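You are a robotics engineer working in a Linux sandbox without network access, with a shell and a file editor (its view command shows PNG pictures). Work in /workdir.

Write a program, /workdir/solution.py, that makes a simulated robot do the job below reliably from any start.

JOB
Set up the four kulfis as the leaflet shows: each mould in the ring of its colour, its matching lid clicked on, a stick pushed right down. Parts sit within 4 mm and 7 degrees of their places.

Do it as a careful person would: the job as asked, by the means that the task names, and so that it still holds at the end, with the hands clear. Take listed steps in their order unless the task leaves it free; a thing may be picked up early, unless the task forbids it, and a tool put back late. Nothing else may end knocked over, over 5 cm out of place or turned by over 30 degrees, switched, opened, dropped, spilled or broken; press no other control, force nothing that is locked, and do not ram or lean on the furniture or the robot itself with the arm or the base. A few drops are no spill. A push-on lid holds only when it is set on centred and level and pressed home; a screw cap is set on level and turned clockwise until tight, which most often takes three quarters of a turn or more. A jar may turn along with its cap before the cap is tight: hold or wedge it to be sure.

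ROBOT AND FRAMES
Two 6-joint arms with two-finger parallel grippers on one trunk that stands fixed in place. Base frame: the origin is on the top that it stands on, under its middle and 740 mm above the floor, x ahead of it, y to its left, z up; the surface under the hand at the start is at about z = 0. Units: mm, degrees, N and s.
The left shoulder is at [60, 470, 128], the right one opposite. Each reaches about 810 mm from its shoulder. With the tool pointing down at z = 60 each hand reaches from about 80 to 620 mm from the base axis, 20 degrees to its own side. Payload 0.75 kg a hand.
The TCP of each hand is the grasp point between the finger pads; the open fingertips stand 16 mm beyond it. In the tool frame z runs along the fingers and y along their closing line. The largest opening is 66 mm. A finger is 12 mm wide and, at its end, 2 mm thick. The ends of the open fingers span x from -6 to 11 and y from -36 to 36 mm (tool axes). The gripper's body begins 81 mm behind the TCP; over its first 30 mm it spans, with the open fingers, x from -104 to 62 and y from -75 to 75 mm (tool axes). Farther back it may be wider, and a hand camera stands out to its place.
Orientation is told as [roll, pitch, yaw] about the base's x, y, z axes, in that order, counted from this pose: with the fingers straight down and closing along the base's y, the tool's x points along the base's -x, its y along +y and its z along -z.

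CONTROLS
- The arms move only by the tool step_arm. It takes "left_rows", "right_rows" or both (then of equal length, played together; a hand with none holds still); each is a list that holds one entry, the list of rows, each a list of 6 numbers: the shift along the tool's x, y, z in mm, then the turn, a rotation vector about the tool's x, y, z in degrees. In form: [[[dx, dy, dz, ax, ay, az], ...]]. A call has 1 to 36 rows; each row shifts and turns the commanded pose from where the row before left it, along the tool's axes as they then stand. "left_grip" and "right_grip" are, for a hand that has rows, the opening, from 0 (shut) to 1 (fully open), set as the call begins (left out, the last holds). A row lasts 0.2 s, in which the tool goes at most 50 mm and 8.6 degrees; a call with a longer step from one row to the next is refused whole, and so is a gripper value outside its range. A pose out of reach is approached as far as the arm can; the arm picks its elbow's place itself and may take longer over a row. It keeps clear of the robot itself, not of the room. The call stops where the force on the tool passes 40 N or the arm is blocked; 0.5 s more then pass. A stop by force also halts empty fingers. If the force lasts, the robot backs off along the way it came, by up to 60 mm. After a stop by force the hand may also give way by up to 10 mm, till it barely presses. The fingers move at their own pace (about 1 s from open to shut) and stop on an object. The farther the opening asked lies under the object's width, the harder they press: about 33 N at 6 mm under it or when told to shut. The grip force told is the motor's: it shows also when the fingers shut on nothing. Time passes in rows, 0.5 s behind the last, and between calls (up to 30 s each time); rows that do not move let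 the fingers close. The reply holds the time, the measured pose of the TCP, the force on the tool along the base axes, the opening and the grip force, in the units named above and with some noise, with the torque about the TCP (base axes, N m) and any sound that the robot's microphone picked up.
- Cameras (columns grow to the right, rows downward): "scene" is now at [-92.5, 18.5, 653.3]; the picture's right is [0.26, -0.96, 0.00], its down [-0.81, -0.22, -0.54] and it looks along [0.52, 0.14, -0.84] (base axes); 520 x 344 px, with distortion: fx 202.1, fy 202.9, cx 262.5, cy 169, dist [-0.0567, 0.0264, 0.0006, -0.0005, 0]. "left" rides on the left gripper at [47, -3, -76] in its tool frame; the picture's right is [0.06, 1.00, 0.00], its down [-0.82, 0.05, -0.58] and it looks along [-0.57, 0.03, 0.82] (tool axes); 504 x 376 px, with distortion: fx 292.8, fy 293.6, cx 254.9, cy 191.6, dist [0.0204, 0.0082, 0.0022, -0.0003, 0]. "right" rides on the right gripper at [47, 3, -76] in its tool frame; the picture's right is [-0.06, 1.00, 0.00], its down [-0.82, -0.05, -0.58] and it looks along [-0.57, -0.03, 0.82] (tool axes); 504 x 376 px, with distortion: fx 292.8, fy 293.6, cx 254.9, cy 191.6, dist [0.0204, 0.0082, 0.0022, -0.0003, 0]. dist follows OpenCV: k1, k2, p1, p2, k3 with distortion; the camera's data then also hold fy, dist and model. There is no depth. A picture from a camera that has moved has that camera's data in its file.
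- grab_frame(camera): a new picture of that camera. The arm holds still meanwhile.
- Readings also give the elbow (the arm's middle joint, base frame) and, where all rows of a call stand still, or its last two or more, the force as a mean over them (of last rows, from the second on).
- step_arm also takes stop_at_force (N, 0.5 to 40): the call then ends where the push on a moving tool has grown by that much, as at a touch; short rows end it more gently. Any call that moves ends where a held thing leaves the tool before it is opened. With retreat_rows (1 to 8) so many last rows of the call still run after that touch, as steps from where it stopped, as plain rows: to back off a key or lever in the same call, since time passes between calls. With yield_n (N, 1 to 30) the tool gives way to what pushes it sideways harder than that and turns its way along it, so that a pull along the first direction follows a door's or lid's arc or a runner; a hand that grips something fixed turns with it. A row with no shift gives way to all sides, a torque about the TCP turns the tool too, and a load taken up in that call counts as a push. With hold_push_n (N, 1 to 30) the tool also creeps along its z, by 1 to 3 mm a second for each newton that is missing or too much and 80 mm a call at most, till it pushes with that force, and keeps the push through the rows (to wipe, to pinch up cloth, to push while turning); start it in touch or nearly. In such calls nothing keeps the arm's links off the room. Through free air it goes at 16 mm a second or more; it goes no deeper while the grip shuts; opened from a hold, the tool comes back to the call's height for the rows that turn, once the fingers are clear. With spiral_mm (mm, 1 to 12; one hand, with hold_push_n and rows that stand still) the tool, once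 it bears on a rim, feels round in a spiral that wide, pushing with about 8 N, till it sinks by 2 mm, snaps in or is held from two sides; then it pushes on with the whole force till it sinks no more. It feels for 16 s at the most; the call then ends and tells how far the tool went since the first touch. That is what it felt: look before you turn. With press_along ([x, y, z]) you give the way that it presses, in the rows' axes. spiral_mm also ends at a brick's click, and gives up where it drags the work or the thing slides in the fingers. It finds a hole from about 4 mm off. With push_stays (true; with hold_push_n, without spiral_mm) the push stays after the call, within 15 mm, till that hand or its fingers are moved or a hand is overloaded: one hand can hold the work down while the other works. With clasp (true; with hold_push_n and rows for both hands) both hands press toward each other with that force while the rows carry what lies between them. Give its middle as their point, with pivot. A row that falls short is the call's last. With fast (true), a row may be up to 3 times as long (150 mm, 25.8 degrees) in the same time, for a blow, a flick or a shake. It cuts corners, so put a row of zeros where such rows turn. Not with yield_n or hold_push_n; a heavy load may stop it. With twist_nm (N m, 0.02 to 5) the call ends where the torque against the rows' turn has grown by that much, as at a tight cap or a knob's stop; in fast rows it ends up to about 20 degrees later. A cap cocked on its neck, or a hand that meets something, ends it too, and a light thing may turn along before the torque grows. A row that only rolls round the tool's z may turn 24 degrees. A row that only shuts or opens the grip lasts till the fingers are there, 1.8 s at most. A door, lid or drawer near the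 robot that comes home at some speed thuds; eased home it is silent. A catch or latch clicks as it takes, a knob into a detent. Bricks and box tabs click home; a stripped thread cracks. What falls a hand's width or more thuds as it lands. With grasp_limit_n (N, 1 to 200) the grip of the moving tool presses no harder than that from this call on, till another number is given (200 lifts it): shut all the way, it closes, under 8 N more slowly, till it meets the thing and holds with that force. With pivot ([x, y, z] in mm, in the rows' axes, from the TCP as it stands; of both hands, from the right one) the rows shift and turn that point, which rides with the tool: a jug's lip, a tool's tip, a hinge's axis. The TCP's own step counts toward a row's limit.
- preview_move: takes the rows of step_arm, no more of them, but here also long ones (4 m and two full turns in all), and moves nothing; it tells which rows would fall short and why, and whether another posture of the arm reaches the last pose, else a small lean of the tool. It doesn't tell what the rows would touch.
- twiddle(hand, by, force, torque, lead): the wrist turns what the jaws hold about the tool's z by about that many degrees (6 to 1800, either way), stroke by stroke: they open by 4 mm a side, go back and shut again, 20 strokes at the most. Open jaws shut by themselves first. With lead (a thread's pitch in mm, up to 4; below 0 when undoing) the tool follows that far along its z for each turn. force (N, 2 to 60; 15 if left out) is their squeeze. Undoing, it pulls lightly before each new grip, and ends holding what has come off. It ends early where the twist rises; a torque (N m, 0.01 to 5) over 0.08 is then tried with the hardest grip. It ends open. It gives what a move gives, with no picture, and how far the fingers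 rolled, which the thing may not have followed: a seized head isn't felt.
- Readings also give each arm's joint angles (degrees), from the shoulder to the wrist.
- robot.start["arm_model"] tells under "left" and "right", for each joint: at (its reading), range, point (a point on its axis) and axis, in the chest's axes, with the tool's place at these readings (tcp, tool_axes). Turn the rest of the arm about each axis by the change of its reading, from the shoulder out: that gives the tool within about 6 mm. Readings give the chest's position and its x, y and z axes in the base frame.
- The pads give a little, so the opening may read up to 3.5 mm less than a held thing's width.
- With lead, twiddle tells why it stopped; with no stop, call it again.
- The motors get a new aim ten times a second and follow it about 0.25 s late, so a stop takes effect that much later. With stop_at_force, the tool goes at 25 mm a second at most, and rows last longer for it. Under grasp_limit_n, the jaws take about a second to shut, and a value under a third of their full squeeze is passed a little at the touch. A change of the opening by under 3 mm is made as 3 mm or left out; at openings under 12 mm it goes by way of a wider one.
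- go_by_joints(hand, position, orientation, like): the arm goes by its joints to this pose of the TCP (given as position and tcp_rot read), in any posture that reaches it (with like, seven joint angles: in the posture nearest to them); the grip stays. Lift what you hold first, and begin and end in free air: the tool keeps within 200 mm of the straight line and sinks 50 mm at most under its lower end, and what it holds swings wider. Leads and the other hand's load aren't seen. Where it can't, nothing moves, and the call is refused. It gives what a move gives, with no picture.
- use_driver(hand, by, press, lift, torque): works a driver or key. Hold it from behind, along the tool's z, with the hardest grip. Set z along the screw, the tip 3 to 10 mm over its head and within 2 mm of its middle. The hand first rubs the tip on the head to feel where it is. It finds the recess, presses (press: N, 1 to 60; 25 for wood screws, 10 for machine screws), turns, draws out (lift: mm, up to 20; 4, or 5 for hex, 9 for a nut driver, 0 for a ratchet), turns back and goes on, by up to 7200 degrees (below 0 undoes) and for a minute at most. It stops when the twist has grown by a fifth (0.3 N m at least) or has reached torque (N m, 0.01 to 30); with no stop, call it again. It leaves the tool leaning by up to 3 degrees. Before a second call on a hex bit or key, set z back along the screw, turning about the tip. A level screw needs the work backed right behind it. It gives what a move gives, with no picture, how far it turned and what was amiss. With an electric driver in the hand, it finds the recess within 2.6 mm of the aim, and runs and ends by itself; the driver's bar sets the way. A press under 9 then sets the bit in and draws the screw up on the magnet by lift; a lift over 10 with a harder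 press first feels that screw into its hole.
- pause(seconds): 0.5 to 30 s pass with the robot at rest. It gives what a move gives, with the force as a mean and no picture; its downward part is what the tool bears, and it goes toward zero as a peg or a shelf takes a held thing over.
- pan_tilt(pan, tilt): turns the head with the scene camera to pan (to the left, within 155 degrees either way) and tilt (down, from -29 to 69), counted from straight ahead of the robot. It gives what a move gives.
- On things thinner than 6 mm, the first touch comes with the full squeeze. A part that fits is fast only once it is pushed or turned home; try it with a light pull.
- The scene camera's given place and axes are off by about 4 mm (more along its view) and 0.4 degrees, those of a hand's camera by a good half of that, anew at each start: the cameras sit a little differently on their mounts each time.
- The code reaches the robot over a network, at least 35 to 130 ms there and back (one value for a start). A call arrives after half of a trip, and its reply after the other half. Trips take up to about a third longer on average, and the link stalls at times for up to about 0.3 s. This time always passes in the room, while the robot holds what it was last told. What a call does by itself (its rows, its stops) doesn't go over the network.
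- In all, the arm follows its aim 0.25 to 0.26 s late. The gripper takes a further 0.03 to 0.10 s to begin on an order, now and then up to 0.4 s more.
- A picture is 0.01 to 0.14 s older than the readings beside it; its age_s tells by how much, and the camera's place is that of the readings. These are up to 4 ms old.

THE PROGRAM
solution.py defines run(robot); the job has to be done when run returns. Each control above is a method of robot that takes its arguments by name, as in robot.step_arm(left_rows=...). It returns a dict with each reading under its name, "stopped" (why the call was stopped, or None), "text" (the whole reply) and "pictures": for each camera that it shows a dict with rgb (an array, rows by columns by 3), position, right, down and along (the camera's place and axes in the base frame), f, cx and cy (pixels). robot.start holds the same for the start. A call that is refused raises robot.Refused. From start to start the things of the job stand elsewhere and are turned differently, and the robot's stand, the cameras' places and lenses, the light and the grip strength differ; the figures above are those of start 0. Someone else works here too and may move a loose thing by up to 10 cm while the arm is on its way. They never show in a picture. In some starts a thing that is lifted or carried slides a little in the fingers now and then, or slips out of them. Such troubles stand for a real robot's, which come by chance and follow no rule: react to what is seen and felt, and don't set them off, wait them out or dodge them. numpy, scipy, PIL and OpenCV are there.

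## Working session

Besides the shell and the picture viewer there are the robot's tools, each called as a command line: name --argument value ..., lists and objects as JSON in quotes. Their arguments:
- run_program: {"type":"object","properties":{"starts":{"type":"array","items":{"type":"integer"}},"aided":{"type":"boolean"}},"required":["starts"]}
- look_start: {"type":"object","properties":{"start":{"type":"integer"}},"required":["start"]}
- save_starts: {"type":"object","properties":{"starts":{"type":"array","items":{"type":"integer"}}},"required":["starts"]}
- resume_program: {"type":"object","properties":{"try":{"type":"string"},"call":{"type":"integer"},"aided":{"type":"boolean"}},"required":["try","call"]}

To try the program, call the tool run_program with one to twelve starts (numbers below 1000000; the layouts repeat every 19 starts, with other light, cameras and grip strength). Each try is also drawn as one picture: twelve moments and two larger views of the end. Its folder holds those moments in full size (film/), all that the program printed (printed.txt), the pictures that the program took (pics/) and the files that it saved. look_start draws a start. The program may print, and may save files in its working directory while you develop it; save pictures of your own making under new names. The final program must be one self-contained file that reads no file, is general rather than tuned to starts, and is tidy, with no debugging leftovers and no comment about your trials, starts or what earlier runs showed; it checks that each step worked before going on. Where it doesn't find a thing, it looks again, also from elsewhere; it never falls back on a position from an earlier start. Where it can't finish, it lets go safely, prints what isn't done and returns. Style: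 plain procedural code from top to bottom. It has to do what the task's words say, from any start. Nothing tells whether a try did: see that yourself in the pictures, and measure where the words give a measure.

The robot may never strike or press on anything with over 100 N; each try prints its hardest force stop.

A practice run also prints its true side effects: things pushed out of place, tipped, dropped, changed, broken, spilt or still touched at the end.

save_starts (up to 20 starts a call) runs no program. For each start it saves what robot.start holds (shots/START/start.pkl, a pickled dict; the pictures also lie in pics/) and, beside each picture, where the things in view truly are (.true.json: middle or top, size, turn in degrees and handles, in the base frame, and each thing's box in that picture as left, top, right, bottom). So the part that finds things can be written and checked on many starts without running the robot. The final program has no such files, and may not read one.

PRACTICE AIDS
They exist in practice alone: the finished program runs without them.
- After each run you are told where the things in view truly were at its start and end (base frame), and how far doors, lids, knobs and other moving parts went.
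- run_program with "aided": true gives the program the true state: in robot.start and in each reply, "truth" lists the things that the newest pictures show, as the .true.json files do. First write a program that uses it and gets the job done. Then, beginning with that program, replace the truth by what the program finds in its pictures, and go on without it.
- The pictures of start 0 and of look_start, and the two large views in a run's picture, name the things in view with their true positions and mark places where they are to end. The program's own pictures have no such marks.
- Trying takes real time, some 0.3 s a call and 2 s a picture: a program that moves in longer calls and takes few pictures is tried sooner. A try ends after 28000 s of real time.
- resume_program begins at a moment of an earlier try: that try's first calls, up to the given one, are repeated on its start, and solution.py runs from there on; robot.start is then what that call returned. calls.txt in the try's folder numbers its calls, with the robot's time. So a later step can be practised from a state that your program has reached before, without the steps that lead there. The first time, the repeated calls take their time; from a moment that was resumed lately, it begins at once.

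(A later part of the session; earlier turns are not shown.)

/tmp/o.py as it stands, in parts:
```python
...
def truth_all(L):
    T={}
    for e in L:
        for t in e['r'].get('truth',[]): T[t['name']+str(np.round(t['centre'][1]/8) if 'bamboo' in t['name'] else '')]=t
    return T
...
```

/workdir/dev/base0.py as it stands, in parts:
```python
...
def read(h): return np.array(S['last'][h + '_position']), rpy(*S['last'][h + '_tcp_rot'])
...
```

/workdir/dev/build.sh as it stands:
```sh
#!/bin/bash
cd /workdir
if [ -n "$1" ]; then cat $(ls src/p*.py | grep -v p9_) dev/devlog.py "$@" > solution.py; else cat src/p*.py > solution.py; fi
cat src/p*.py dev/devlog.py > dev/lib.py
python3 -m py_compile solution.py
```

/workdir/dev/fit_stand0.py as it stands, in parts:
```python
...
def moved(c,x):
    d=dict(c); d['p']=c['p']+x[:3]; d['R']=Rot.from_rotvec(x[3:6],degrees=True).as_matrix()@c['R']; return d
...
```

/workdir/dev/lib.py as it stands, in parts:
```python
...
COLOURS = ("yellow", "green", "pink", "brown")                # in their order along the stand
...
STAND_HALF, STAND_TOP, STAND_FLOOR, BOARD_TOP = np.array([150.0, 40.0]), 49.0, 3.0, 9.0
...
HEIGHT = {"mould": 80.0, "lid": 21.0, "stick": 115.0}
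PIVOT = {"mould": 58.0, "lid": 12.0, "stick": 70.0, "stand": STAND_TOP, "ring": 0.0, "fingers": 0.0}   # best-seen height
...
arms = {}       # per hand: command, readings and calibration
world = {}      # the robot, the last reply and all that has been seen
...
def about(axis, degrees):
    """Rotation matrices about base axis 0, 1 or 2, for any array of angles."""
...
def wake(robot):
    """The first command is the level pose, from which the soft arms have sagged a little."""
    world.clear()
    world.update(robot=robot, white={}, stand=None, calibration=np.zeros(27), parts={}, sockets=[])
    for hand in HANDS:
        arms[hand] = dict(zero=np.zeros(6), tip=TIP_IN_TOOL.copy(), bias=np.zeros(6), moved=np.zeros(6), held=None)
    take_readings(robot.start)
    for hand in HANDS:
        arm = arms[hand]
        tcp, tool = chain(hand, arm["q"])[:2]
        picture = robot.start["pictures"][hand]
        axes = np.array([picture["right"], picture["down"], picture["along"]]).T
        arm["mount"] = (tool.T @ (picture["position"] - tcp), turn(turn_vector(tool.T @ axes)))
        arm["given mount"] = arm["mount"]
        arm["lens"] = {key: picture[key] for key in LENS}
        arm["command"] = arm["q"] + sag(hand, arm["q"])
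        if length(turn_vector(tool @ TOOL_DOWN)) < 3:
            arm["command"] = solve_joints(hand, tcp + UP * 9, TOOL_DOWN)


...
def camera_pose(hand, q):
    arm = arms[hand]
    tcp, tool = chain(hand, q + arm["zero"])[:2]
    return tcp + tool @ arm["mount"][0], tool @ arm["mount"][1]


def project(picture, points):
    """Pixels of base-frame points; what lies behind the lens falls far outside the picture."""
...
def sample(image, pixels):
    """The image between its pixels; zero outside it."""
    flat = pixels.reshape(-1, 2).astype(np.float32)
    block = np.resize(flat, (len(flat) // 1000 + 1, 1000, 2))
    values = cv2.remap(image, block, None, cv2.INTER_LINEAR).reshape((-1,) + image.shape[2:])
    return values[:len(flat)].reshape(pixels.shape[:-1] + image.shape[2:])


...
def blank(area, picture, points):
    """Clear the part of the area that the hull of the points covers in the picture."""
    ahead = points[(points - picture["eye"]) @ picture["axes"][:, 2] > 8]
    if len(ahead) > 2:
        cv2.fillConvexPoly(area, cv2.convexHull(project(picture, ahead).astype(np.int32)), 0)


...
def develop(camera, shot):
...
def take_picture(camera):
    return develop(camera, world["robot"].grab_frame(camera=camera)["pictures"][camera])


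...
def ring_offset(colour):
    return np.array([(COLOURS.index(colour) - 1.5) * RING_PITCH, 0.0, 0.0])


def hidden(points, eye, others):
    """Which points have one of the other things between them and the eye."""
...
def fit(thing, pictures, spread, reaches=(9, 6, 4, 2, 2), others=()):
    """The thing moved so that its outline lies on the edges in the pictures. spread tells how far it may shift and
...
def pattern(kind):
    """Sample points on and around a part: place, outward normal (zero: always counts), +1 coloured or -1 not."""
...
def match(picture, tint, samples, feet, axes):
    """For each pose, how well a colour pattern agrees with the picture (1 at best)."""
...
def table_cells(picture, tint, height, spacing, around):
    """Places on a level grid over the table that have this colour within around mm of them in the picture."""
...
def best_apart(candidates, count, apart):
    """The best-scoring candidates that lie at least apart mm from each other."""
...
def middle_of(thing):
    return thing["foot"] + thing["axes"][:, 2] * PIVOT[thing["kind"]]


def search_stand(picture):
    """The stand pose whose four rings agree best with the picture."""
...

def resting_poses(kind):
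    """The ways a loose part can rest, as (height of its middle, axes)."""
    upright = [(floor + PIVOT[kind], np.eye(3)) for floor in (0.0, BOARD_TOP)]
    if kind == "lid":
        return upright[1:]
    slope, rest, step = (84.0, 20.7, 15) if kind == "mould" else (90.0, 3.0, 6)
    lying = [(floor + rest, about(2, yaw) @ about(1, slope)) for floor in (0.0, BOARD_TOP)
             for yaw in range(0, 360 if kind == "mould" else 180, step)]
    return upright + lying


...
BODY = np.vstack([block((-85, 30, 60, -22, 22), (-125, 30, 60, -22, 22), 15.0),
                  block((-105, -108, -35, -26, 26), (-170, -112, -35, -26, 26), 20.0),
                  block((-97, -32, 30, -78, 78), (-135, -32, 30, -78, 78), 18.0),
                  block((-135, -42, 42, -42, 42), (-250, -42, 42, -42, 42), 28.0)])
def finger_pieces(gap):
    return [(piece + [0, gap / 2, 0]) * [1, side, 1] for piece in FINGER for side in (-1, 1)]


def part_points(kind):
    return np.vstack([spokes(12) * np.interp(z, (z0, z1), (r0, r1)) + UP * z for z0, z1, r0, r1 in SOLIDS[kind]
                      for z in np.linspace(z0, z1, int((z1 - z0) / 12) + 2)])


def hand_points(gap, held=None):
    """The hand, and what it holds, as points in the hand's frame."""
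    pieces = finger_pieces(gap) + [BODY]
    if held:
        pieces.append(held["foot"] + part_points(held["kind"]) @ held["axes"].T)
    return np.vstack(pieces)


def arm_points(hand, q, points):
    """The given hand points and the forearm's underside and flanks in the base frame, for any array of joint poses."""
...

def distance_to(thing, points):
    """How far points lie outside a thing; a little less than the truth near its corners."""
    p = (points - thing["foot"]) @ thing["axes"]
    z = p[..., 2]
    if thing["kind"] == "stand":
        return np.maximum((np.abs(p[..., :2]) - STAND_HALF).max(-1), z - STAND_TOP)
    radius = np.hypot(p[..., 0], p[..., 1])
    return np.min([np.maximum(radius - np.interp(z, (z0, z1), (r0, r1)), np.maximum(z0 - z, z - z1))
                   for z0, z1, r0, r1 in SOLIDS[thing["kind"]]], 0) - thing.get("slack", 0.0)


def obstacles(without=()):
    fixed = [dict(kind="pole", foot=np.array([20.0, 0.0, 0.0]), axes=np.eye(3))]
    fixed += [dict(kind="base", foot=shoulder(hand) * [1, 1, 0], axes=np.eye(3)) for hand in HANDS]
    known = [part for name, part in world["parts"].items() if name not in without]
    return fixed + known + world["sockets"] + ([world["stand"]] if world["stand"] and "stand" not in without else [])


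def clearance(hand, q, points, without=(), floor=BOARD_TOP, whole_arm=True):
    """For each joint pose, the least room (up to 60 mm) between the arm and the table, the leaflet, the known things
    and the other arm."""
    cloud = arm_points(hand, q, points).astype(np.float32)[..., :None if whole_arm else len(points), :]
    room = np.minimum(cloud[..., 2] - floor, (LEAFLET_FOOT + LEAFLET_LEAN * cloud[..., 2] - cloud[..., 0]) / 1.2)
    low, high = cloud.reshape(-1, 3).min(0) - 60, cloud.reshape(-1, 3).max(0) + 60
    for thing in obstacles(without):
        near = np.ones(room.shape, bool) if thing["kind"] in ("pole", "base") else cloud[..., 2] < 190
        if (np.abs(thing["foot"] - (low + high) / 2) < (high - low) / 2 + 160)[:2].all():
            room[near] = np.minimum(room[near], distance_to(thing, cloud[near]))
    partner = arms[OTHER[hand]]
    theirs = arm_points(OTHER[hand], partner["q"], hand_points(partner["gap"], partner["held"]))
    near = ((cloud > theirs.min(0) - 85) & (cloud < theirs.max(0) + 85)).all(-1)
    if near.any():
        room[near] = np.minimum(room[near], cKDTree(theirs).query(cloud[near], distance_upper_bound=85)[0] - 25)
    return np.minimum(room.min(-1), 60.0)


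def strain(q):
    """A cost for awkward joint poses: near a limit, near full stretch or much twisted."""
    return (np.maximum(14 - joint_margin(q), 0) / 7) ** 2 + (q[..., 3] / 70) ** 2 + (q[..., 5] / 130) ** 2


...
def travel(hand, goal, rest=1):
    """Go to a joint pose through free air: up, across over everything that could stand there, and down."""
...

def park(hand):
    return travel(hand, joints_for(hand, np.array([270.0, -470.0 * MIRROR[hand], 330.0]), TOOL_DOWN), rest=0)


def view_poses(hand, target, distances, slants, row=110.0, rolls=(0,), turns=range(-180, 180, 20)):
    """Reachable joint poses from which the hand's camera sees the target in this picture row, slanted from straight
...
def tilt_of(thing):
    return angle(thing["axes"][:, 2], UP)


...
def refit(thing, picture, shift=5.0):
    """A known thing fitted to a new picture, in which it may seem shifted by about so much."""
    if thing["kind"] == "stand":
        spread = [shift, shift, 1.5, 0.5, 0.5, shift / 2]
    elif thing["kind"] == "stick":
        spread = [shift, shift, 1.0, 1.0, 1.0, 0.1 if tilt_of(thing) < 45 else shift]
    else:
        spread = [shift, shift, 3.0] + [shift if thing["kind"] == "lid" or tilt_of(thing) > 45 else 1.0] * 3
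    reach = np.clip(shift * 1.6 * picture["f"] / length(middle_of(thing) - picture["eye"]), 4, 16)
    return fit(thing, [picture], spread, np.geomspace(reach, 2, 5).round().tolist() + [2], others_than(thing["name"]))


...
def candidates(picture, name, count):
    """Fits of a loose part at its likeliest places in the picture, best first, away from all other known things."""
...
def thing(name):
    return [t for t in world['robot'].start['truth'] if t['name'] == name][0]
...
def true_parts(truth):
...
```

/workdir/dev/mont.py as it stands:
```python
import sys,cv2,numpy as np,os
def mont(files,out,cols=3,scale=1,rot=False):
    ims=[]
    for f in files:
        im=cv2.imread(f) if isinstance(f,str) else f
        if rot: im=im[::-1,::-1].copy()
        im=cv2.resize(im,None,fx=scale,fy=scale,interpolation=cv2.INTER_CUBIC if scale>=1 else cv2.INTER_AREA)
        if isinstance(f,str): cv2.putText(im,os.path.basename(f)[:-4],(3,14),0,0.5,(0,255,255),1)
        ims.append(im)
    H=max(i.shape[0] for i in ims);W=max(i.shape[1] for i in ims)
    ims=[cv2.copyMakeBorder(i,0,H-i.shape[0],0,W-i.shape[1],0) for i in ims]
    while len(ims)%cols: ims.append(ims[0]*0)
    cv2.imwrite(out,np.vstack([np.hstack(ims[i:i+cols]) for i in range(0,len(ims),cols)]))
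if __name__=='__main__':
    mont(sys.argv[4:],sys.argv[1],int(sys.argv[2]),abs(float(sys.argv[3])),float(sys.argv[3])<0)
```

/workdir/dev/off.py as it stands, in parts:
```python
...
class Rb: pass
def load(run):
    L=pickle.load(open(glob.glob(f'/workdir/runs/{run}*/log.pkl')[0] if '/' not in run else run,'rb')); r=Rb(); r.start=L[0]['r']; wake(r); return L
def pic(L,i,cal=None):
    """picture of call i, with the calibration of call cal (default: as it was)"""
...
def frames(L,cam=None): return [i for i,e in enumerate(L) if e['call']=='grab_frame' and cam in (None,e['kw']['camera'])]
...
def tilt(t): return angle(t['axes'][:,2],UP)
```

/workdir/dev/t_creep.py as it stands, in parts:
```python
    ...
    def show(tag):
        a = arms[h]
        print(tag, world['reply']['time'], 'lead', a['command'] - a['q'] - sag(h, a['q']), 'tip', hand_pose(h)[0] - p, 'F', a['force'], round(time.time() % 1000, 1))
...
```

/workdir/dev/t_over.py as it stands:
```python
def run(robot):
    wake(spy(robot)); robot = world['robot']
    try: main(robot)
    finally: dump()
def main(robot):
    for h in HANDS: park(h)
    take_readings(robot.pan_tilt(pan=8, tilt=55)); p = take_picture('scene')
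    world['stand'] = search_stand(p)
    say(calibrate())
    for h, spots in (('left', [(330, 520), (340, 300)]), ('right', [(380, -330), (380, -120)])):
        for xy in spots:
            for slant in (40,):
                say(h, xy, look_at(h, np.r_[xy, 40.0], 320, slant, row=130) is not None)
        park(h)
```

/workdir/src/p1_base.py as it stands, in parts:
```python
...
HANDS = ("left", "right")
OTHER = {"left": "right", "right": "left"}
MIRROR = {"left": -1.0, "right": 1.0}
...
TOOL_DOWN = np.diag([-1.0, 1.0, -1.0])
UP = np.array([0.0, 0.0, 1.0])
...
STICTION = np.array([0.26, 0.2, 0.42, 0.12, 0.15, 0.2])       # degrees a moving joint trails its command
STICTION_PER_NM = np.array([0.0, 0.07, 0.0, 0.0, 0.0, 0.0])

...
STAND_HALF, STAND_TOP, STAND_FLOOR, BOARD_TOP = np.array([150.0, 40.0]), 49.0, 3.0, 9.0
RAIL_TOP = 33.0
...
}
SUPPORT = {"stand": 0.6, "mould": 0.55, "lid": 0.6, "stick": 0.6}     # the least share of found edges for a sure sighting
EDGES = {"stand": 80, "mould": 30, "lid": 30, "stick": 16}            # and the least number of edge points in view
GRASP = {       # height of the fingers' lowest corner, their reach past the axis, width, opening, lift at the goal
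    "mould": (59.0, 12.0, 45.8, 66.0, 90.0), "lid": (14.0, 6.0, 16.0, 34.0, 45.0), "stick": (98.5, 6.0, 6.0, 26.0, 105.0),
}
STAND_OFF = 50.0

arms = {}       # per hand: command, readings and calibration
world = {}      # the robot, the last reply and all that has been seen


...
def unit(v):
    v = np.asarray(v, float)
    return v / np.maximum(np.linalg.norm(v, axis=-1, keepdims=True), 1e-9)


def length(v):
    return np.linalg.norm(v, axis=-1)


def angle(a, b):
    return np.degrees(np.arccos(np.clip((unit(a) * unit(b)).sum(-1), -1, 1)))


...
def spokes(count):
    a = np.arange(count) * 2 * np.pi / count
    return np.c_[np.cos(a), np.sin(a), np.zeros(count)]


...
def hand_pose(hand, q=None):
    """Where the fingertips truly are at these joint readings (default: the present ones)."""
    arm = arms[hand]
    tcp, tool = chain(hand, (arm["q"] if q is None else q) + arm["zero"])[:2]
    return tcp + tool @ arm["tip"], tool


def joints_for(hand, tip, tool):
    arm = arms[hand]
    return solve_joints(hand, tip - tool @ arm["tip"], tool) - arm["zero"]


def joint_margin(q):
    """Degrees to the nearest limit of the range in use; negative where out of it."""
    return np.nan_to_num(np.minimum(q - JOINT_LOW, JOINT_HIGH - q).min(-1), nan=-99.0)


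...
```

View /workdir/v/o2.png

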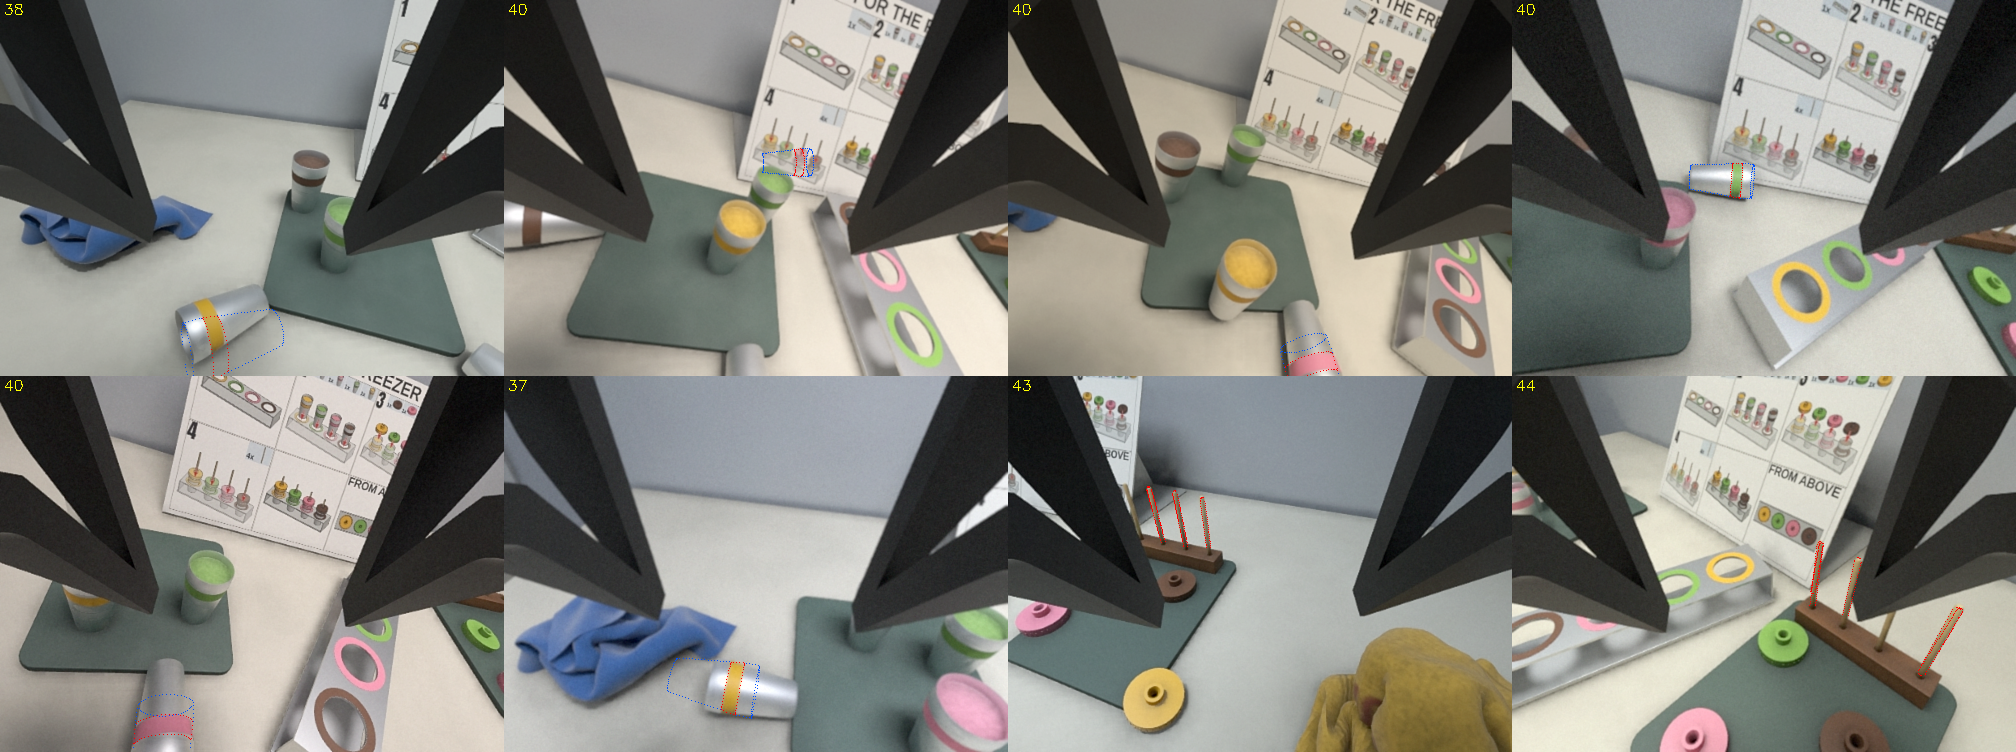

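```bash
cd /workdir && cat > dev/sub.py <<'E'
def sub(f,a,b):
    f='/workdir/src/'+[x for x in __import__('os').listdir('/workdir/src') if x.startswith(f)][0]
    s=open(f).read(); assert s.count(a)==1,(f,s.count(a),a); open(f,'w').write(s.replace(a,b,1))
def func(f,name,text):
    """replace a whole top-level function"""
    import re
    f='/workdir/src/'+[x for x in __import__('os').listdir('/workdir/src') if x.startswith(f)][0]
    s=open(f).read(); m=re.search(r'^def %s\(.*?(?=^def |^# -----|^[A-Z_]+ = |\Z)'%name,s,re.S|re.M); assert m,name
    t=text.strip('\n'); open(f,'w').write(s[:m.start()]+(t+'\n\n\n' if t else '')+s[m.end():])
E
./py - <<'E'
from sub import *
func('p3','resting_poses','''
def resting_poses(kind):
    """The ways a loose part can rest, in groups of (height of its middle, axes): upright, and lying."""
    floors = (0.0, BOARD_TOP)
    upright = [(floor + PIVOT[kind], np.eye(3)) for floor in (floors if kind == "mould" else floors[1:])]
    if kind == "lid":
        return [upright]
    slope, rest, step = (84.0, 25.0, 12) if kind == "mould" else (90.0, 7.0, 4)
    return [upright, [(rest, about(2, yaw) @ about(1, slope)) for yaw in range(0, 180, step)]]
''')
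func('p3','search','''
def search(picture, kind, tint, count):
    """The likeliest poses of a loose part in the picture. A lying mould is offered both ways round."""
    samples, guesses = pattern(kind), []
    spacing, around = (2.0, 1.5) if kind == "stick" else (4.0, 5.0)
    for poses in resting_poses(kind):
        found, cells = [], {height: table_cells(picture, tint, height, spacing, around) for height in dict(poses)}
        for height, axes in poses:
            feet = cells[height] - axes[:, 2] * PIVOT[kind]
            scores = match(picture, tint, samples, feet, axes)
            found += [dict(kind=kind, tint=tint, foot=feet[i], axes=axes, score=scores[i])
                      for i in np.argsort(-scores)[:60] if scores[i] > 0.25]
        guesses += best_apart(found, count, 25)
    flipped = [dict(guess, axes=about(2, 180) @ guess["axes"],
                    foot=middle_of(guess) - about(2, 180) @ guess["axes"][:, 2] * PIVOT[kind])
               for guess in guesses if kind == "mould" and guess["axes"][2, 2] < 0.5]
    return guesses + flipped
''')
sub('p6','''spread = [shift, shift, 3.0] + [shift if thing["kind"] == "lid" or tilt_of(thing) > 45 else 1.0] * 3''',
 '''spread = [shift, shift, shift * 0.6] + [shift if thing["kind"] == "lid" or tilt_of(thing) > 45 else 1.0] * 3''')
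E
cat py; dev/build.sh dev/t_over.py; (./py /tmp/o.py 0 1 2 3 4 5 > /tmp/a.txt &  ./py /tmp/o.py 6 7 8 9 10 11 > /tmp/b.txt; wait); cat /tmp/a.txt /tmp/b.txt | sed 's/|.*| S/ S/' | grep -v "^ t" | awk 'length<140' | head -50
```

```text
#!/bin/bash
PYTHONPATH=$PYTHONPATH:/workdir/dev exec python3 "$@"
0 38 Y 90/164/88 x43/153/88 | G 77/91/70 | P  | B 82/163/50 x36/153/92
0 40 Y  | G  x37/65/81 | P 88/127/91 x53/110/91 | B  x52/38/60
0 43 Y 80/127/100  S 92/62/89 x100/62/89
0 45 Y   S 95/62/94,90/62/89 x82/83/64
1 39 Y 71/163/91 x46/149/80 | G 84/124/88 x46/149/70 | P 77/157/92 | B 81/163/73 x40/149/90
1 41 Y  | G 86/136/81 x47/150/75 | P 86/86/100 x37/164/59 | B  x52/54/51
1 44 Y 91/135/100  S 90/62/84,89/62/77,85/62/89 x93/84/63
1 46 Y 90/66/92  S 95/22/86,94/62/91,89/62/92,82/62/89 x93/84/66
2 37 Y 88/159/89 x49/159/89 | G 72/111/92 x38/79/59 | P 82/97/83 | B 
2 39 Y  | G 74/159/86 x38/161/50 | P 77/147/84 x45/167/55 | B 69/78/63
2 42 Y 90/132/100  S 97/62/90,90/62/87,90/30/94,89/62/85 x94/84/69
2 44 Y  x38/136/43  S 89/63/90,89/63/89,88/25/70 x87/84/69
3 38 Y 72/126/93 x36/99/59 | G  x53/19/29 | P  | B 81/165/99 x42/159/99
3 40 Y 73/159/86 x37/160/68 | G 66/161/82 | P  x40/163/53 | B  x59/27/63
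3 43 Y 89/122/57  S 94/62/94,88/50/93,87/62/89,73/62/91 x87/84/77
3 45 Y  x36/137/42  S 90/63/90,90/63/90,88/33/88 x74/62/77
4 37 Y 84/45/48 | G  | P 77/140/91 x37/135/68 | B 77/161/90
4 39 Y  | G 83/162/93 x58/35/47 | P 72/131/91 x37/159/53 | B  x50/24/33
4 42 Y 90/91/99  S 90/62/90,89/62/90,89/62/80,87/62/90 x90/84/74
4 44 Y  x40/136/40  S 96/55/85,94/63/98,89/63/92 x76/63/84
5 38 Y 84/120/87 x37/114/71 | G  | P  | B 
5 40 Y 82/154/73 | G 81/163/91 x74/129/78 | P 93/89/54 x49/89/93 | B 79/125/89 x45/145/35
5 43 Y 85/96/100 x36/98/79  S 98/62/95,97/62/95,95/62/90,94/62/84 x98/85/68
5 45 Y   S 90/39/81 x100/31/62
6 39 Y 87/120/93 x40/91/56 | G  | P  | B 
6 41 Y 81/158/83 | G 84/163/87 | P 76/138/91 x40/22/73 | B 80/163/79
6 44 Y 93/132/100 x65/23/31  S 100/62/90,97/62/98,97/62/96,92/62/87 x81/62/83
6 46 Y   S 94/49/84 x100/42/74
7 37 Y 73/146/86 | G  | P 80/81/85 | B 
7 39 Y 68/137/97 | G 75/159/86 x47/51/49 | P 80/150/84 x40/163/60 | B 80/158/83 x59/50/63
7 42 Y 90/133/100  S 98/62/93,95/62/89,89/62/88 x88/84/63
7 44 Y  x37/137/38  S 86/63/88,84/32/85,79/62/91 x89/37/79
8 38 Y 72/158/86 | G  | P 79/77/42 | B 78/163/73 x40/142/90
8 40 Y  | G 71/162/88 x54/129/63 | P 61/91/60 x40/163/57 | B  x70/23/56
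8 43 Y 92/100/59  S 92/62/90 x87/84/58
8 45 Y  x40/136/38  S 92/62/78,89/63/93,89/62/93,81/63/90 x85/84/67
9 38 Y 73/131/28 x47/55/44 | G  | P  | B 81/80/37 x52/86/63
9 40 Y 73/159/86 | G 80/163/83 x43/150/68 | P 75/160/86 | B 71/60/51 x43/25/66
9 43 Y 91/132/100 x37/96/79  S 97/62/97,87/62/94,85/62/89,77/62/89 x94/84/67
9 45 Y   S 97/62/87 x96/54/82
10 42 Y 77/154/91 | G  | P 68/114/90 | B 73/109/80 x39/77/39
10 44 Y 70/149/38 | G 78/161/86 x38/156/69 | P 75/157/86 x38/188/58 | B  x38/46/58
10 47 Y 93/117/100  S 94/62/92,90/62/90 x93/83/72
10 49 Y  x39/137/41  S 97/36/88,90/63/90,89/63/91,87/63/79 x68/84/65
11 38 Y 76/139/92 x41/158/71 | G 78/84/28 | P 40/55/31 | B 83/165/85 x83/165/30
11 40 Y  | G 78/160/87 x60/124/65 | P 83/104/91 x38/107/91 | B 
11 43 Y 91/135/100 x36/99/64  S 100/62/90,95/62/89,92/62/79,89/62/85 x94/84/64
11 45 Y 88/35/52  S 92/62/95,89/62/89 x88/83/59
```

```bash
cd /workdir && cat > /tmp/o3.py <<'E'
from off import *
sys.path.insert(0,'/tmp')
from o import truth_all
for n in (0,6,9,10):
    L=load(f'/workdir/runs/009_start{n}/log.pkl'); T=truth_all(L); P=true_parts(T.values())
    for i in frames(L)[-2:]:
        p=pic(L,i); off=np.r_[world['stand']['foot'][:2]-T['kulfi stand']['centre'][:2],0]; out=[]
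        for name in [('lid',c) for c in COLOURS]+[('stick',0)]:
            for c in candidates(p,name,4):
                if c['support']<0.75 or tilt(c)>45 or c['seen']<55: continue
                mid=c['foot']+c['axes'][:,2]*HEIGHT[name[0]]/2
                d=min((mid-np.array(v['t']['centre']) for k,v in P.items() if k==name or k[0]==name[0]=='stick'),key=length)
                out.append(name[0][0]+str(d.round().astype(int)))
        print(n,i,'stand',off[:2],'eye',p['eye'].round(),*out)
    print(arms['right']['zero'],arms['left']['zero'])
E
./py /tmp/o3.py
```

```text
0 43 stand [-0.69 -2.71] eye [ 190. -407.  285.] l[-6 -3  0] l[-5 -6 -1] l[-5 -3 -4] s[-15 -10  -1] s[-11  -9   0] s[-9 -8  0] s[12  7  0]
0 45 stand [-0.69 -2.71] eye [ 236. -268.  285.] l[-4 -3 -2] l[-3 -3 -2] l[-4 -3 -2] s[-5 -5 -1] s[-5 -5  0] s[17  7  0] s[14  8  0]
[-0.41  0.06  0.62 -0.32  1.02 -1.31] [-0.57  0.04  0.05  2.34 -0.35  1.44]
6 44 stand [0.8  3.51] eye [ 188. -407.  282.] l[3 4 1] l[ 2  4 -1] l[1 2 1] l[2 4 0] s[ 5  5 -1] s[4 5 0] s[2 5 0] s[1 4 0]
6 46 stand [0.8  3.51] eye [ 234. -265.  279.] l[2 4 0]
[-0.33 -0.06  0.27  2.31 -1.75  0.52] [-1.78 -0.31  0.44  2.49  1.9  -0.76]
9 43 stand [0.22 0.38] eye [ 190. -405.  282.] l[-1 -1  1] l[ 1  0 -2] l[-1 -1  0] l[ 0  0 -1] s[3 1 0] s[ 1  0 -1] s[-1 -1  0] s[-1 -1  0]
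9 45 stand [0.22 0.38] eye [ 236. -267.  282.] l[ 0 -1  0] l[ 0 -1  0] l[-1  0  1] s[ 1  0 -1]
[-0.29 -0.36  0.54  0.73 -0.74 -1.39] [-0.55  0.18 -0.25  1.48  0.33  0.71]
10 47 stand [ 0.02 -4.67] eye [ 190. -407.  287.] l[ -3 -10   0] l[ -3 -11  -1] l[-3 -9 -3] s[ -9 -12  -1] s[ -7 -12   0] s[-10 -15   0]
10 49 stand [ 0.02 -4.67] eye [ 235. -268.  287.] l[ 0 -8 -1] l[ 0 -9  0] l[ 1 -7 -2] s[-2 -6 -1] s[-2 -8  0] s[ 0 -7 -1]
[ 1.89  1.18 -0.18 -6.33 -0.71  1.05] [-1.38 -0.26  0.11  4.25 -0.07 -0.42]
```

```bash
cd /workdir && ./py - <<'E'
from sub import *
sub('p1','''SUPPORT = {"stand": 0.6, "mould": 0.55, "lid": 0.6, "stick": 0.6}     # the least share of found edges for a sure sighting
EDGES = {"stand": 80, "mould": 30, "lid": 30, "stick": 16}            # and the least number of edge points in view
''','''SUPPORT = {"stand": 0.6, "mould": 0.62, "lid": 0.66, "stick": 0.78}   # the least share of found edges for a sighting
EDGES = {"stand": 170, "mould": 85, "lid": 80, "stick": 45}           # and the least number of edge points in view
HOME = {"mould": 3.0, "lid": 73.0, "stick": 5.0}                      # the height of each part's foot when it is home
''')
sub('p1','''STAND_OFF = 50.0
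''','''STAND_OFF = 50.0
TILTS = np.arange(-90.0, 91.0, 10.0)
TABLE_SPOTS = [(380, 520), (380, 300), (250, 400), (420, -330), (420, -120), (280, -220), (240, 580), (240, 220),
               (260, -400), (260, -40), (420, 90), (190, 90), (430, 660), (180, -220), (170, 330), (400, -500)]
''')
sub('p1','''STICTION_PER_NM =''','''STIFFNESS = np.array([4.5, 4.5, 6.0, 1.7, 1.7, 1.0])          # N m for each degree that a joint is held back
STICTION_PER_NM =''')
sub('p2','parts={}, sockets=[])','parts={}, sockets=[], home=set())')
sub('p2','held=None)','held=None,\n                          planned=[])')
sub('p4','''theirs = arm_points(OTHER[hand], partner["q"], hand_points(partner["gap"], partner["held"]))''','''theirs = arm_cloud(OTHER[hand])''')
sub('p4','''    partner = arms[OTHER[hand]]
''','')
sub('p4','''def distance_to(''','''def arm_cloud(hand):
    """The arm as points, where it is and where it is about to go."""
    arm = arms[hand]
    return arm_points(hand, np.array([arm["q"], *arm["planned"]]), hand_points(arm["gap"], arm["held"])).reshape(-1, 3)


def distance_to(''')
func('p4','park','''
def park(hand):
    goal = joints_for(hand, np.array([270.0, -470.0 * MIRROR[hand], 330.0]), TOOL_DOWN)
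    return np.abs(goal - arms[hand]["q"]).max() < 4 or travel(hand, goal, rest=0)
''')
sub('p3','def search(picture, kind, tint, count):','def search(picture, kind, tint, count, lying):')
sub('p3','for poses in resting_poses(kind):','for poses in resting_poses(kind)[:1 + lying]:')
E
cat > src/p6_find.py <<'E'
# ---------------------------------------------------------------- finding and following things

def in_base(hand):
    """What the hand holds, in the base frame."""
    tip, tool = hand_pose(hand)
    held = arms[hand]["held"]
    return dict(held, foot=tip + tool @ held["foot"], axes=tool @ held["axes"])


def others_than(name):
    things = [*world["parts"].values(), world["stand"], *(in_base(hand) for hand in HANDS if arms[hand]["held"])]
    return [thing for thing in things if thing["name"] != name]


def tilt_of(thing):
    return angle(thing["axes"][:, 2], UP)


def look_at(hand, target, distance, slant, ignoring=(), unlike=(), row=110.0):
    """A picture of a place from about this far and this slanted from straight down, past all things but those to
    ignore, and not along the sights in unlike. None if the hand can't get to see it."""
    arm = arms[hand]
    q, sight = view_poses(hand, target, distance * np.array([1.0, 1.15, 1.35, 1.6]), slant + np.array([-12, 0, 12]), row,
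                          (-30, 0, 30), range(-120, 121, 15))
    if not len(q):
        return None
    eyes = camera_pose(hand, q)[0]
    cost = strain(q) + np.abs(angle(sight, -UP) - slant) / 25 + 3 * (length(eyes - target) / distance - 1)
    cost += length(q - arm["q"]) / 100 + sum(8 * np.maximum(1 - angle(sight, other) / 55, 0) for other in unlike)
    if ignoring:
        others = [thing for thing in others_than(None) if thing["name"] not in ignoring]
        cost += sum(2 * hidden(np.tile(target + shift, (len(q), 1)), eyes, others) for shift in (0, *spokes(4) * 14))
    rays = target - sight[:, None] * np.arange(35.0, distance - 30, 15.0)[:, None]
    cost += np.maximum(28 - cKDTree(arm_cloud(OTHER[hand])).query(rays)[0].min(1), 0) / 2
    points = hand_points(arm["gap"], arm["held"])
    for i in np.argsort(cost)[:150]:
        if clearance(hand, q[i], points, floor=BOARD_TOP if world["sockets"] else 115.0) > 16 and travel(hand, q[i], 2):
            picture = take_picture(hand)
            return dict(picture, sight=unit(target - picture["eye"]))
    return None


def refit(thing, pictures, shift):
    """A known thing fitted to new pictures, in which it may seem shifted by about so much."""
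    tips = thing["kind"] == "lid" and thing["name"] not in world["home"] or tilt_of(thing) > 45
    spread = [shift, shift, shift * 0.5] + [shift if tips else 1.0] * 3
    if thing["kind"] == "stand":
        spread[3:] = 0.3, 0.3, shift / 2
    reach = np.clip(shift * 1.6 * pictures[-1]["f"] / length(middle_of(thing) - pictures[-1]["eye"]), 4, 16)
    return fit(thing, pictures, spread, [*np.geomspace(reach, 2, 5).round(), 2], others_than(thing["name"]))


def plain(thing, share=1.0):
    """Whether a fit is a sure sighting; a thing that is where it was expected needs only a share of the proof."""
    kind = thing["kind"]
    return thing["support"] >= SUPPORT[kind] * (0.7 + 0.3 * share) and thing["seen"] >= EDGES[kind] * share


def notice(picture, name, lying=True):
    """Search the picture for a loose part, away from all other known things, and enter it if it is plainly there."""
    kind, others = name[0], others_than(name)
    area = picture["open"].copy()
    for other in others:
        if other["kind"] == "stand":
            for colour in COLOURS:
                ring = ring_offset(colour) + spokes(12) * 32 + UP * STAND_TOP
                blank(area, picture, other["foot"] + ring @ other["axes"].T)
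        else:
            blank(area, picture, other["foot"] + part_points(other["kind"]) @ other["axes"].T)
    found = []
    for guess in search(dict(picture, open=area), kind, "wood" if kind == "stick" else name[1], 3, lying):
        racked = kind == "stick" and tilt_of(guess) < 45
        part = refit({**guess, "name": name, "hidden below": RAIL_TOP + 4 if racked else -50}, [picture], 7.0)
        if plain(part) and all(distance_to(other, middle_of(part)) > 0 for other in others):
            found.append((part["support"] + 0.3 * guess["score"] + 0.2 * racked, part))
    if found:
        world["parts"][name] = max(found, key=lambda entry: entry[0])[1]
    return bool(found)


def sweep(names, around=None):
    """Look over the table, first near around, till the named parts are all found."""
    spots = TABLE_SPOTS if around is None else [around[:2], *sorted(TABLE_SPOTS, key=lambda s: length(s - around[:2]))]
    for slant in (40, 22):
        for spot in spots:
            missing = [name for name in names if name not in world["parts"]]
            if not missing:
                return True
            hand = "left" if spot[1] > 40 else "right"
            park(OTHER[hand])
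            picture = look_at(hand, np.r_[spot, 40.0], 320, slant, row=125.0)
            for name in missing if picture else ():
                notice(picture, name, name[0] != "stick" or around is not None or slant < 40)
    return all(name in world["parts"] for name in names)


def keep_track(picture, shift=7.0):
    """Bring the loose parts that the picture should show up to date. Returns the names of those that it does show."""
    shown = set()
    for name, part in list(world["parts"].items()):
        if name not in world["home"] and length(middle_of(part) - picture["eye"]) < 330:
            fitted = refit(part, [picture], shift)
            if plain(fitted, 0.5):
                shown.add(name)
                if plain(fitted):
                    world["parts"][name] = fitted
            elif fitted["seen"] >= EDGES[name[0]] and notice(picture, name, name[0] != "stick"):
                shown.add(name)
    return shown


def locate(hand, name):
    """Look closely at a loose part. Where it isn't seen from two sides, it is searched for anew."""
    part, sights = world["parts"][name], []
    for _ in range(2):
        picture = look_at(hand, middle_of(part), 200, 45, [name], sights)
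        if picture:
            if name in keep_track(picture) or notice(picture, name):
                return True
            sights.append(picture["sight"])
    del world["parts"][name]
    sweep([name], middle_of(part))
    return False


def check_stand(hand, colour):
    """Look at the stand about one ring, and let all that is in it follow if it has been moved."""
    old, sights = world["stand"], []
    for distance, slant in ((210, 40), (300, 40), (330, 25), (280, 50)):
        ring = middle_of(old) + old["axes"] @ ring_offset(colour) * 0.6
        picture = look_at(hand, ring, distance, slant, unlike=sights, row=85.0)
        if not picture:
            continue
        sights.append(picture["sight"])
        new = refit(old, [picture], 4.0)
        if not plain(new, 0.5):
            guess = search_stand(picture)
            new = refit(guess, [picture], 8.0) if guess["score"] > 0.25 else new
        if plain(new, 0.5):
            move_stand(new)
            return True
    return False


def move_stand(new):
    old = world["stand"]
    axes = about(2, np.degrees(np.arctan2(*new["axes"][1::-1, 0])))
    world["stand"] = dict(old, foot=(middle_of(new) - UP * STAND_TOP) * [1, 1, 0], axes=axes)
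    for name in world["home"]:
        part = world["parts"][name]
        foot = world["stand"]["foot"] + axes @ old["axes"].T @ (part["foot"] - old["foot"])
        world["parts"][name] = dict(part, foot=foot)


def seat(name, colour):
    """Where a part belongs."""
    stand = world["stand"]
    return dict(name=name, kind=name[0], tint="wood" if name[0] == "stick" else colour, axes=np.eye(3),
                foot=stand["foot"] + stand["axes"] @ ring_offset(colour) + UP * HOME[name[0]])
E
cat > src/p7_grasp.py <<'E'
# ---------------------------------------------------------------- planning grasps

def hold_of(part, tilt):
    """A part in the frame of a hand whose fingers come down on it, tilted from its axis by so much."""
    lowest, depth = GRASP[part["kind"]][:2]
    axes = (about(1, -tilt) @ TOOL_DOWN).T
    height = lowest + 6 * abs(np.sin(np.radians(tilt))) + depth * np.cos(np.radians(tilt))
    return dict(name=part["name"], kind=part["kind"], tint=part["tint"], foot=-UP * depth - axes[:, 2] * height, axes=axes)


def hand_at(hold, thing, azimuth):
    """The hand's pose when the part that it holds is where the thing is."""
    tool = thing["axes"] @ about(2, azimuth) @ hold["axes"].T
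    return thing["foot"] - tool @ hold["foot"], tool


def best_azimuth(hand, hold, thing, taking, limit=25.0):
    """From which side the hand best takes a part that is where the thing is, or puts it there: cost and azimuth.
    The empty hand comes or goes along its fingers, the part from above."""
    width, opening, lift = GRASP[hold["kind"]][2:]
    azimuths = np.arange(-180.0, 180.0, 7.5)
    tip, tool = hand_at(hold, thing, azimuths)
    shifts = 0, -tool[..., 2] * STAND_OFF, UP * (40.0 if taking else lift)
    q = np.stack([joints_for(hand, tip + shift, tool) for shift in shifts], 1)
    smooth = np.nan_to_num(np.abs(q - q[:, :1]).max((1, 2)), nan=99.0) < 45
    above = (tip[:, 2] + (tool[:, 2] @ BODY.T).min(1)) > BOARD_TOP + 6
    costs = np.where(smooth & above & (joint_margin(q).min(1) > 2), strain(np.nan_to_num(q)).max(1), np.inf)
    pieces = finger_pieces(opening if taking else width + 10)
    fingers, rest = np.vstack(pieces[:2]), np.vstack([BODY, *pieces[2:]])
    body = thing["foot"] + part_points(thing["kind"]) @ thing["axes"].T
    own = [name for name, part in world["parts"].items()
           if name == hold["name"] or length(part["foot"] - thing["foot"] * [1, 1, 0] - UP * part["foot"][2]) < 8]
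    best = (limit, None)
    for i in np.argsort(costs):
        if costs[i] >= best[0]:
            break
        tight = clearance(hand, q[i, :2], fingers, own, min(body[:, 2].min(), BOARD_TOP) - 6, whole_arm=False).min()
        wide = clearance(hand, q[i], rest, own).min() if tight > 2.5 else 0.0
        cost = costs[i] + (max(12 - tight, 0) / 4) ** 2 + (max(24 - wide, 0) / 8) ** 2
        if wide > 6 and cost < best[0]:
            best = (cost, azimuths[i])
    return best if best[1] is not None else (np.inf, None)


def tilt_costs(hand, part, thing, taking, wanted=0.0):
    """What it costs to take or put the part at the thing's place, for each tilt whose wanted cost is finite."""
    return np.array([best_azimuth(hand, hold_of(part, tilt), thing, taking)[0] if np.isfinite(cost) else np.inf
                     for tilt, cost in zip(TILTS, np.broadcast_to(wanted, TILTS.shape))])


def bare_spots(part):
    """Places where the table is bare and has room around it, best first."""
    picture = world["overview"]
    x, y = np.meshgrid(np.arange(150.0, 420.0, 20.0), np.arange(-360.0, 560.0, 20.0))
    spots = np.c_[x.ravel(), y.ravel(), np.zeros(x.size)]
    patch = spots[:, None] + np.vstack([spokes(12) * r for r in (20, 40, 55)])
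    light = sample(cv2.GaussianBlur(picture["rgb"], (0, 0), 0.8), project(picture, patch)).min((1, 2))
    room = np.min([distance_to(thing, spots + UP * 25) for thing in obstacles([part["name"]])], 0)
    cost = np.maximum(130 - room, 0) + length(spots - (part["foot"] + world["stand"]["foot"]) / 2) / 6
    cost[(light < 0.6 * np.percentile(light, 90)) | (room < 60)] = np.inf
    found = [dict(kind="ring", foot=spots[i], axes=np.eye(3), score=-cost[i]) for i in np.flatnonzero(cost < np.inf)]
    return [spot["foot"] for spot in best_apart(found, 4, 110)]


def plan_route(part, goal):
    """The hand and tilt with which to take a part, and where to bring it: to its goal if one grasp can do that well,
    else to a bare spot from which it can be taken on. None if there is no way."""
    bend = (TILTS / 50) ** 2
    put = {hand: tilt_costs(hand, part, goal, False) + bend for hand in HANDS}
    take = {hand: tilt_costs(hand, part, part, True) for hand in HANDS}
    routes = [((take[hand] + put[hand]).min(), hand, TILTS[(take[hand] + put[hand]).argmin()], goal) for hand in HANDS]
    rests = [(0.0, np.eye(3))] if part["kind"] != "stick" else []
    if part["kind"] != "lid":
        slope, height = (83.5, 15.5) if part["kind"] == "mould" else (90.0, 3.0)
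        rests += [(height, about(2, yaw) @ about(1, slope)) for yaw in range(0, 360, 45)]
    for spot in bare_spots(part) if min(route[0] for route in routes) > RELAY_COST else ():
        for height, axes in rests:
            stop = dict(part, foot=spot + UP * height - axes[:, 2] * [1, 1, 0] * HEIGHT[part["kind"]] / 2, axes=axes)
            first = {hand: take[hand] + tilt_costs(hand, part, stop, False, take[hand]) for hand in HANDS}
            hand = min(HANDS, key=lambda h: first[h].min())
            if first[hand].min() + RELAY_COST < min(route[0] for route in routes):
                onward = min((put[h] + tilt_costs(h, part, stop, True, put[h])).min() for h in HANDS)
                routes.append((first[hand].min() + onward + RELAY_COST, hand, TILTS[first[hand].argmin()], stop))
    best = min(routes, key=lambda route: route[0])
    return best if best[0] < np.inf else None
E
sed -i 's/^STAND_OFF = 50.0/STAND_OFF, RELAY_COST = 50.0, 6.0/' src/p1_base.py
dev/build.sh dev/t_over.py
cat > dev/reach.py <<'E'
from off import *
import json,time
def layout(n):
    r=Rb(); r.start=pickle.load(open(f'/workdir/shots/{n}/start.pkl','rb')); wake(r)
    T={}
    for f in glob.glob(f'/workdir/shots/{n}/pics/*.true.json'):
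        for t in json.load(open(f))['things']: T[t['name']+str(np.round(t['centre'][1]/8) if 'bamboo' in t['name'] else '')]=t
    s=T['kulfi stand']; world['stand']=dict(name='stand',kind='stand',foot=np.r_[s['centre'][:2],0],axes=about(2,s['yaw']))
    P=true_parts(T.values())
    for k,p in P.items():
        p['name']=k
        if k[0]=='stick': world['sockets'].append(dict(kind='socket',foot=p['foot']*[1,1,0],axes=np.eye(3)))
    world['parts']=P; world['overview']=develop('scene',r.start['pictures']['scene'])
    for h in HANDS: arms[h]['q']=joints_for(h,np.array([270.0,-470.0*MIRROR[h],330.0]),TOOL_DOWN)
    return P
if __name__=='__main__':
  for n in map(int,sys.argv[1:]):
    P=layout(n)
    for k,p in list(P.items()):
        if k[0]=='mould' and tilt(p)>45:
            out=[]; t=time.time()
            for yaw in range(0,360,60):
                ax=about(2,yaw)@about(1,83.5); P[k]=dict(p,axes=ax,foot=np.array(p['t']['centre'])-ax[:,2]*40); g=seat(k,k[1])
                r=plan_route(P[k],g); out.append('%s%.0f/%.0f%s'%(r[1][0],r[2],r[0],'' if r[3] is g else 'U' if tilt(r[3])<45 else 'Y') if r else '--')
            P[k]=p; print(n,k[1],*out,'%.0fs'%(time.time()-t),flush=True)
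E
(timeout 550 ./py dev/reach.py 0 2 3 5 8 > /tmp/a.txt &  timeout 550 ./py dev/reach.py 11 13 15 16 17 > /tmp/b.txt; wait); cat /tmp/a.txt /tmp/b.txt
```

```text
0 yellow l60/5 l50/2 l-40/3 l-90/10Y l-90/10Y l90/9Y 15s
0 pink l-40/4 l-60/5 l-90/9Y l-60/6 l50/3 l-50/5 7s
2 yellow l50/3 l-40/2 l-40/4 l-90/11Y l80/10 l80/7 16s
3 pink l80/9Y l-40/9 l-90/10Y l-60/7 l-60/4 l60/5 19s
3 brown l70/7 l50/2 l-40/3 l-80/8Y l-60/4 l60/4 9s
5 pink l-40/6 l70/8 l-90/14Y l-50/4 l50/3 l60/4 11s
8 green -- -- l-80/9Y l70/6 l-50/3 -- 9s
11 pink l90/10Y l70/11 l-90/11Y l90/11Y l70/5 l70/8 17s
13 yellow l50/3 l50/2 l-40/2 l-90/8Y l70/7 l-90/9Y 14s
15 yellow l-50/5 l50/2 l50/3 l-90/13Y l-90/14Y l80/11Y 13s
16 pink -- l-50/3 l-60/3 -- -- -- 3s
16 brown l-90/18Y -- l-40/2 l-60/4 l-90/8Y -- 11s
17 yellow -- -- l-40/2 l-60/5 -- -- 3s
17 brown l-60/6 l50/4 -- l-90/15Y -- l-40/3 6s
```

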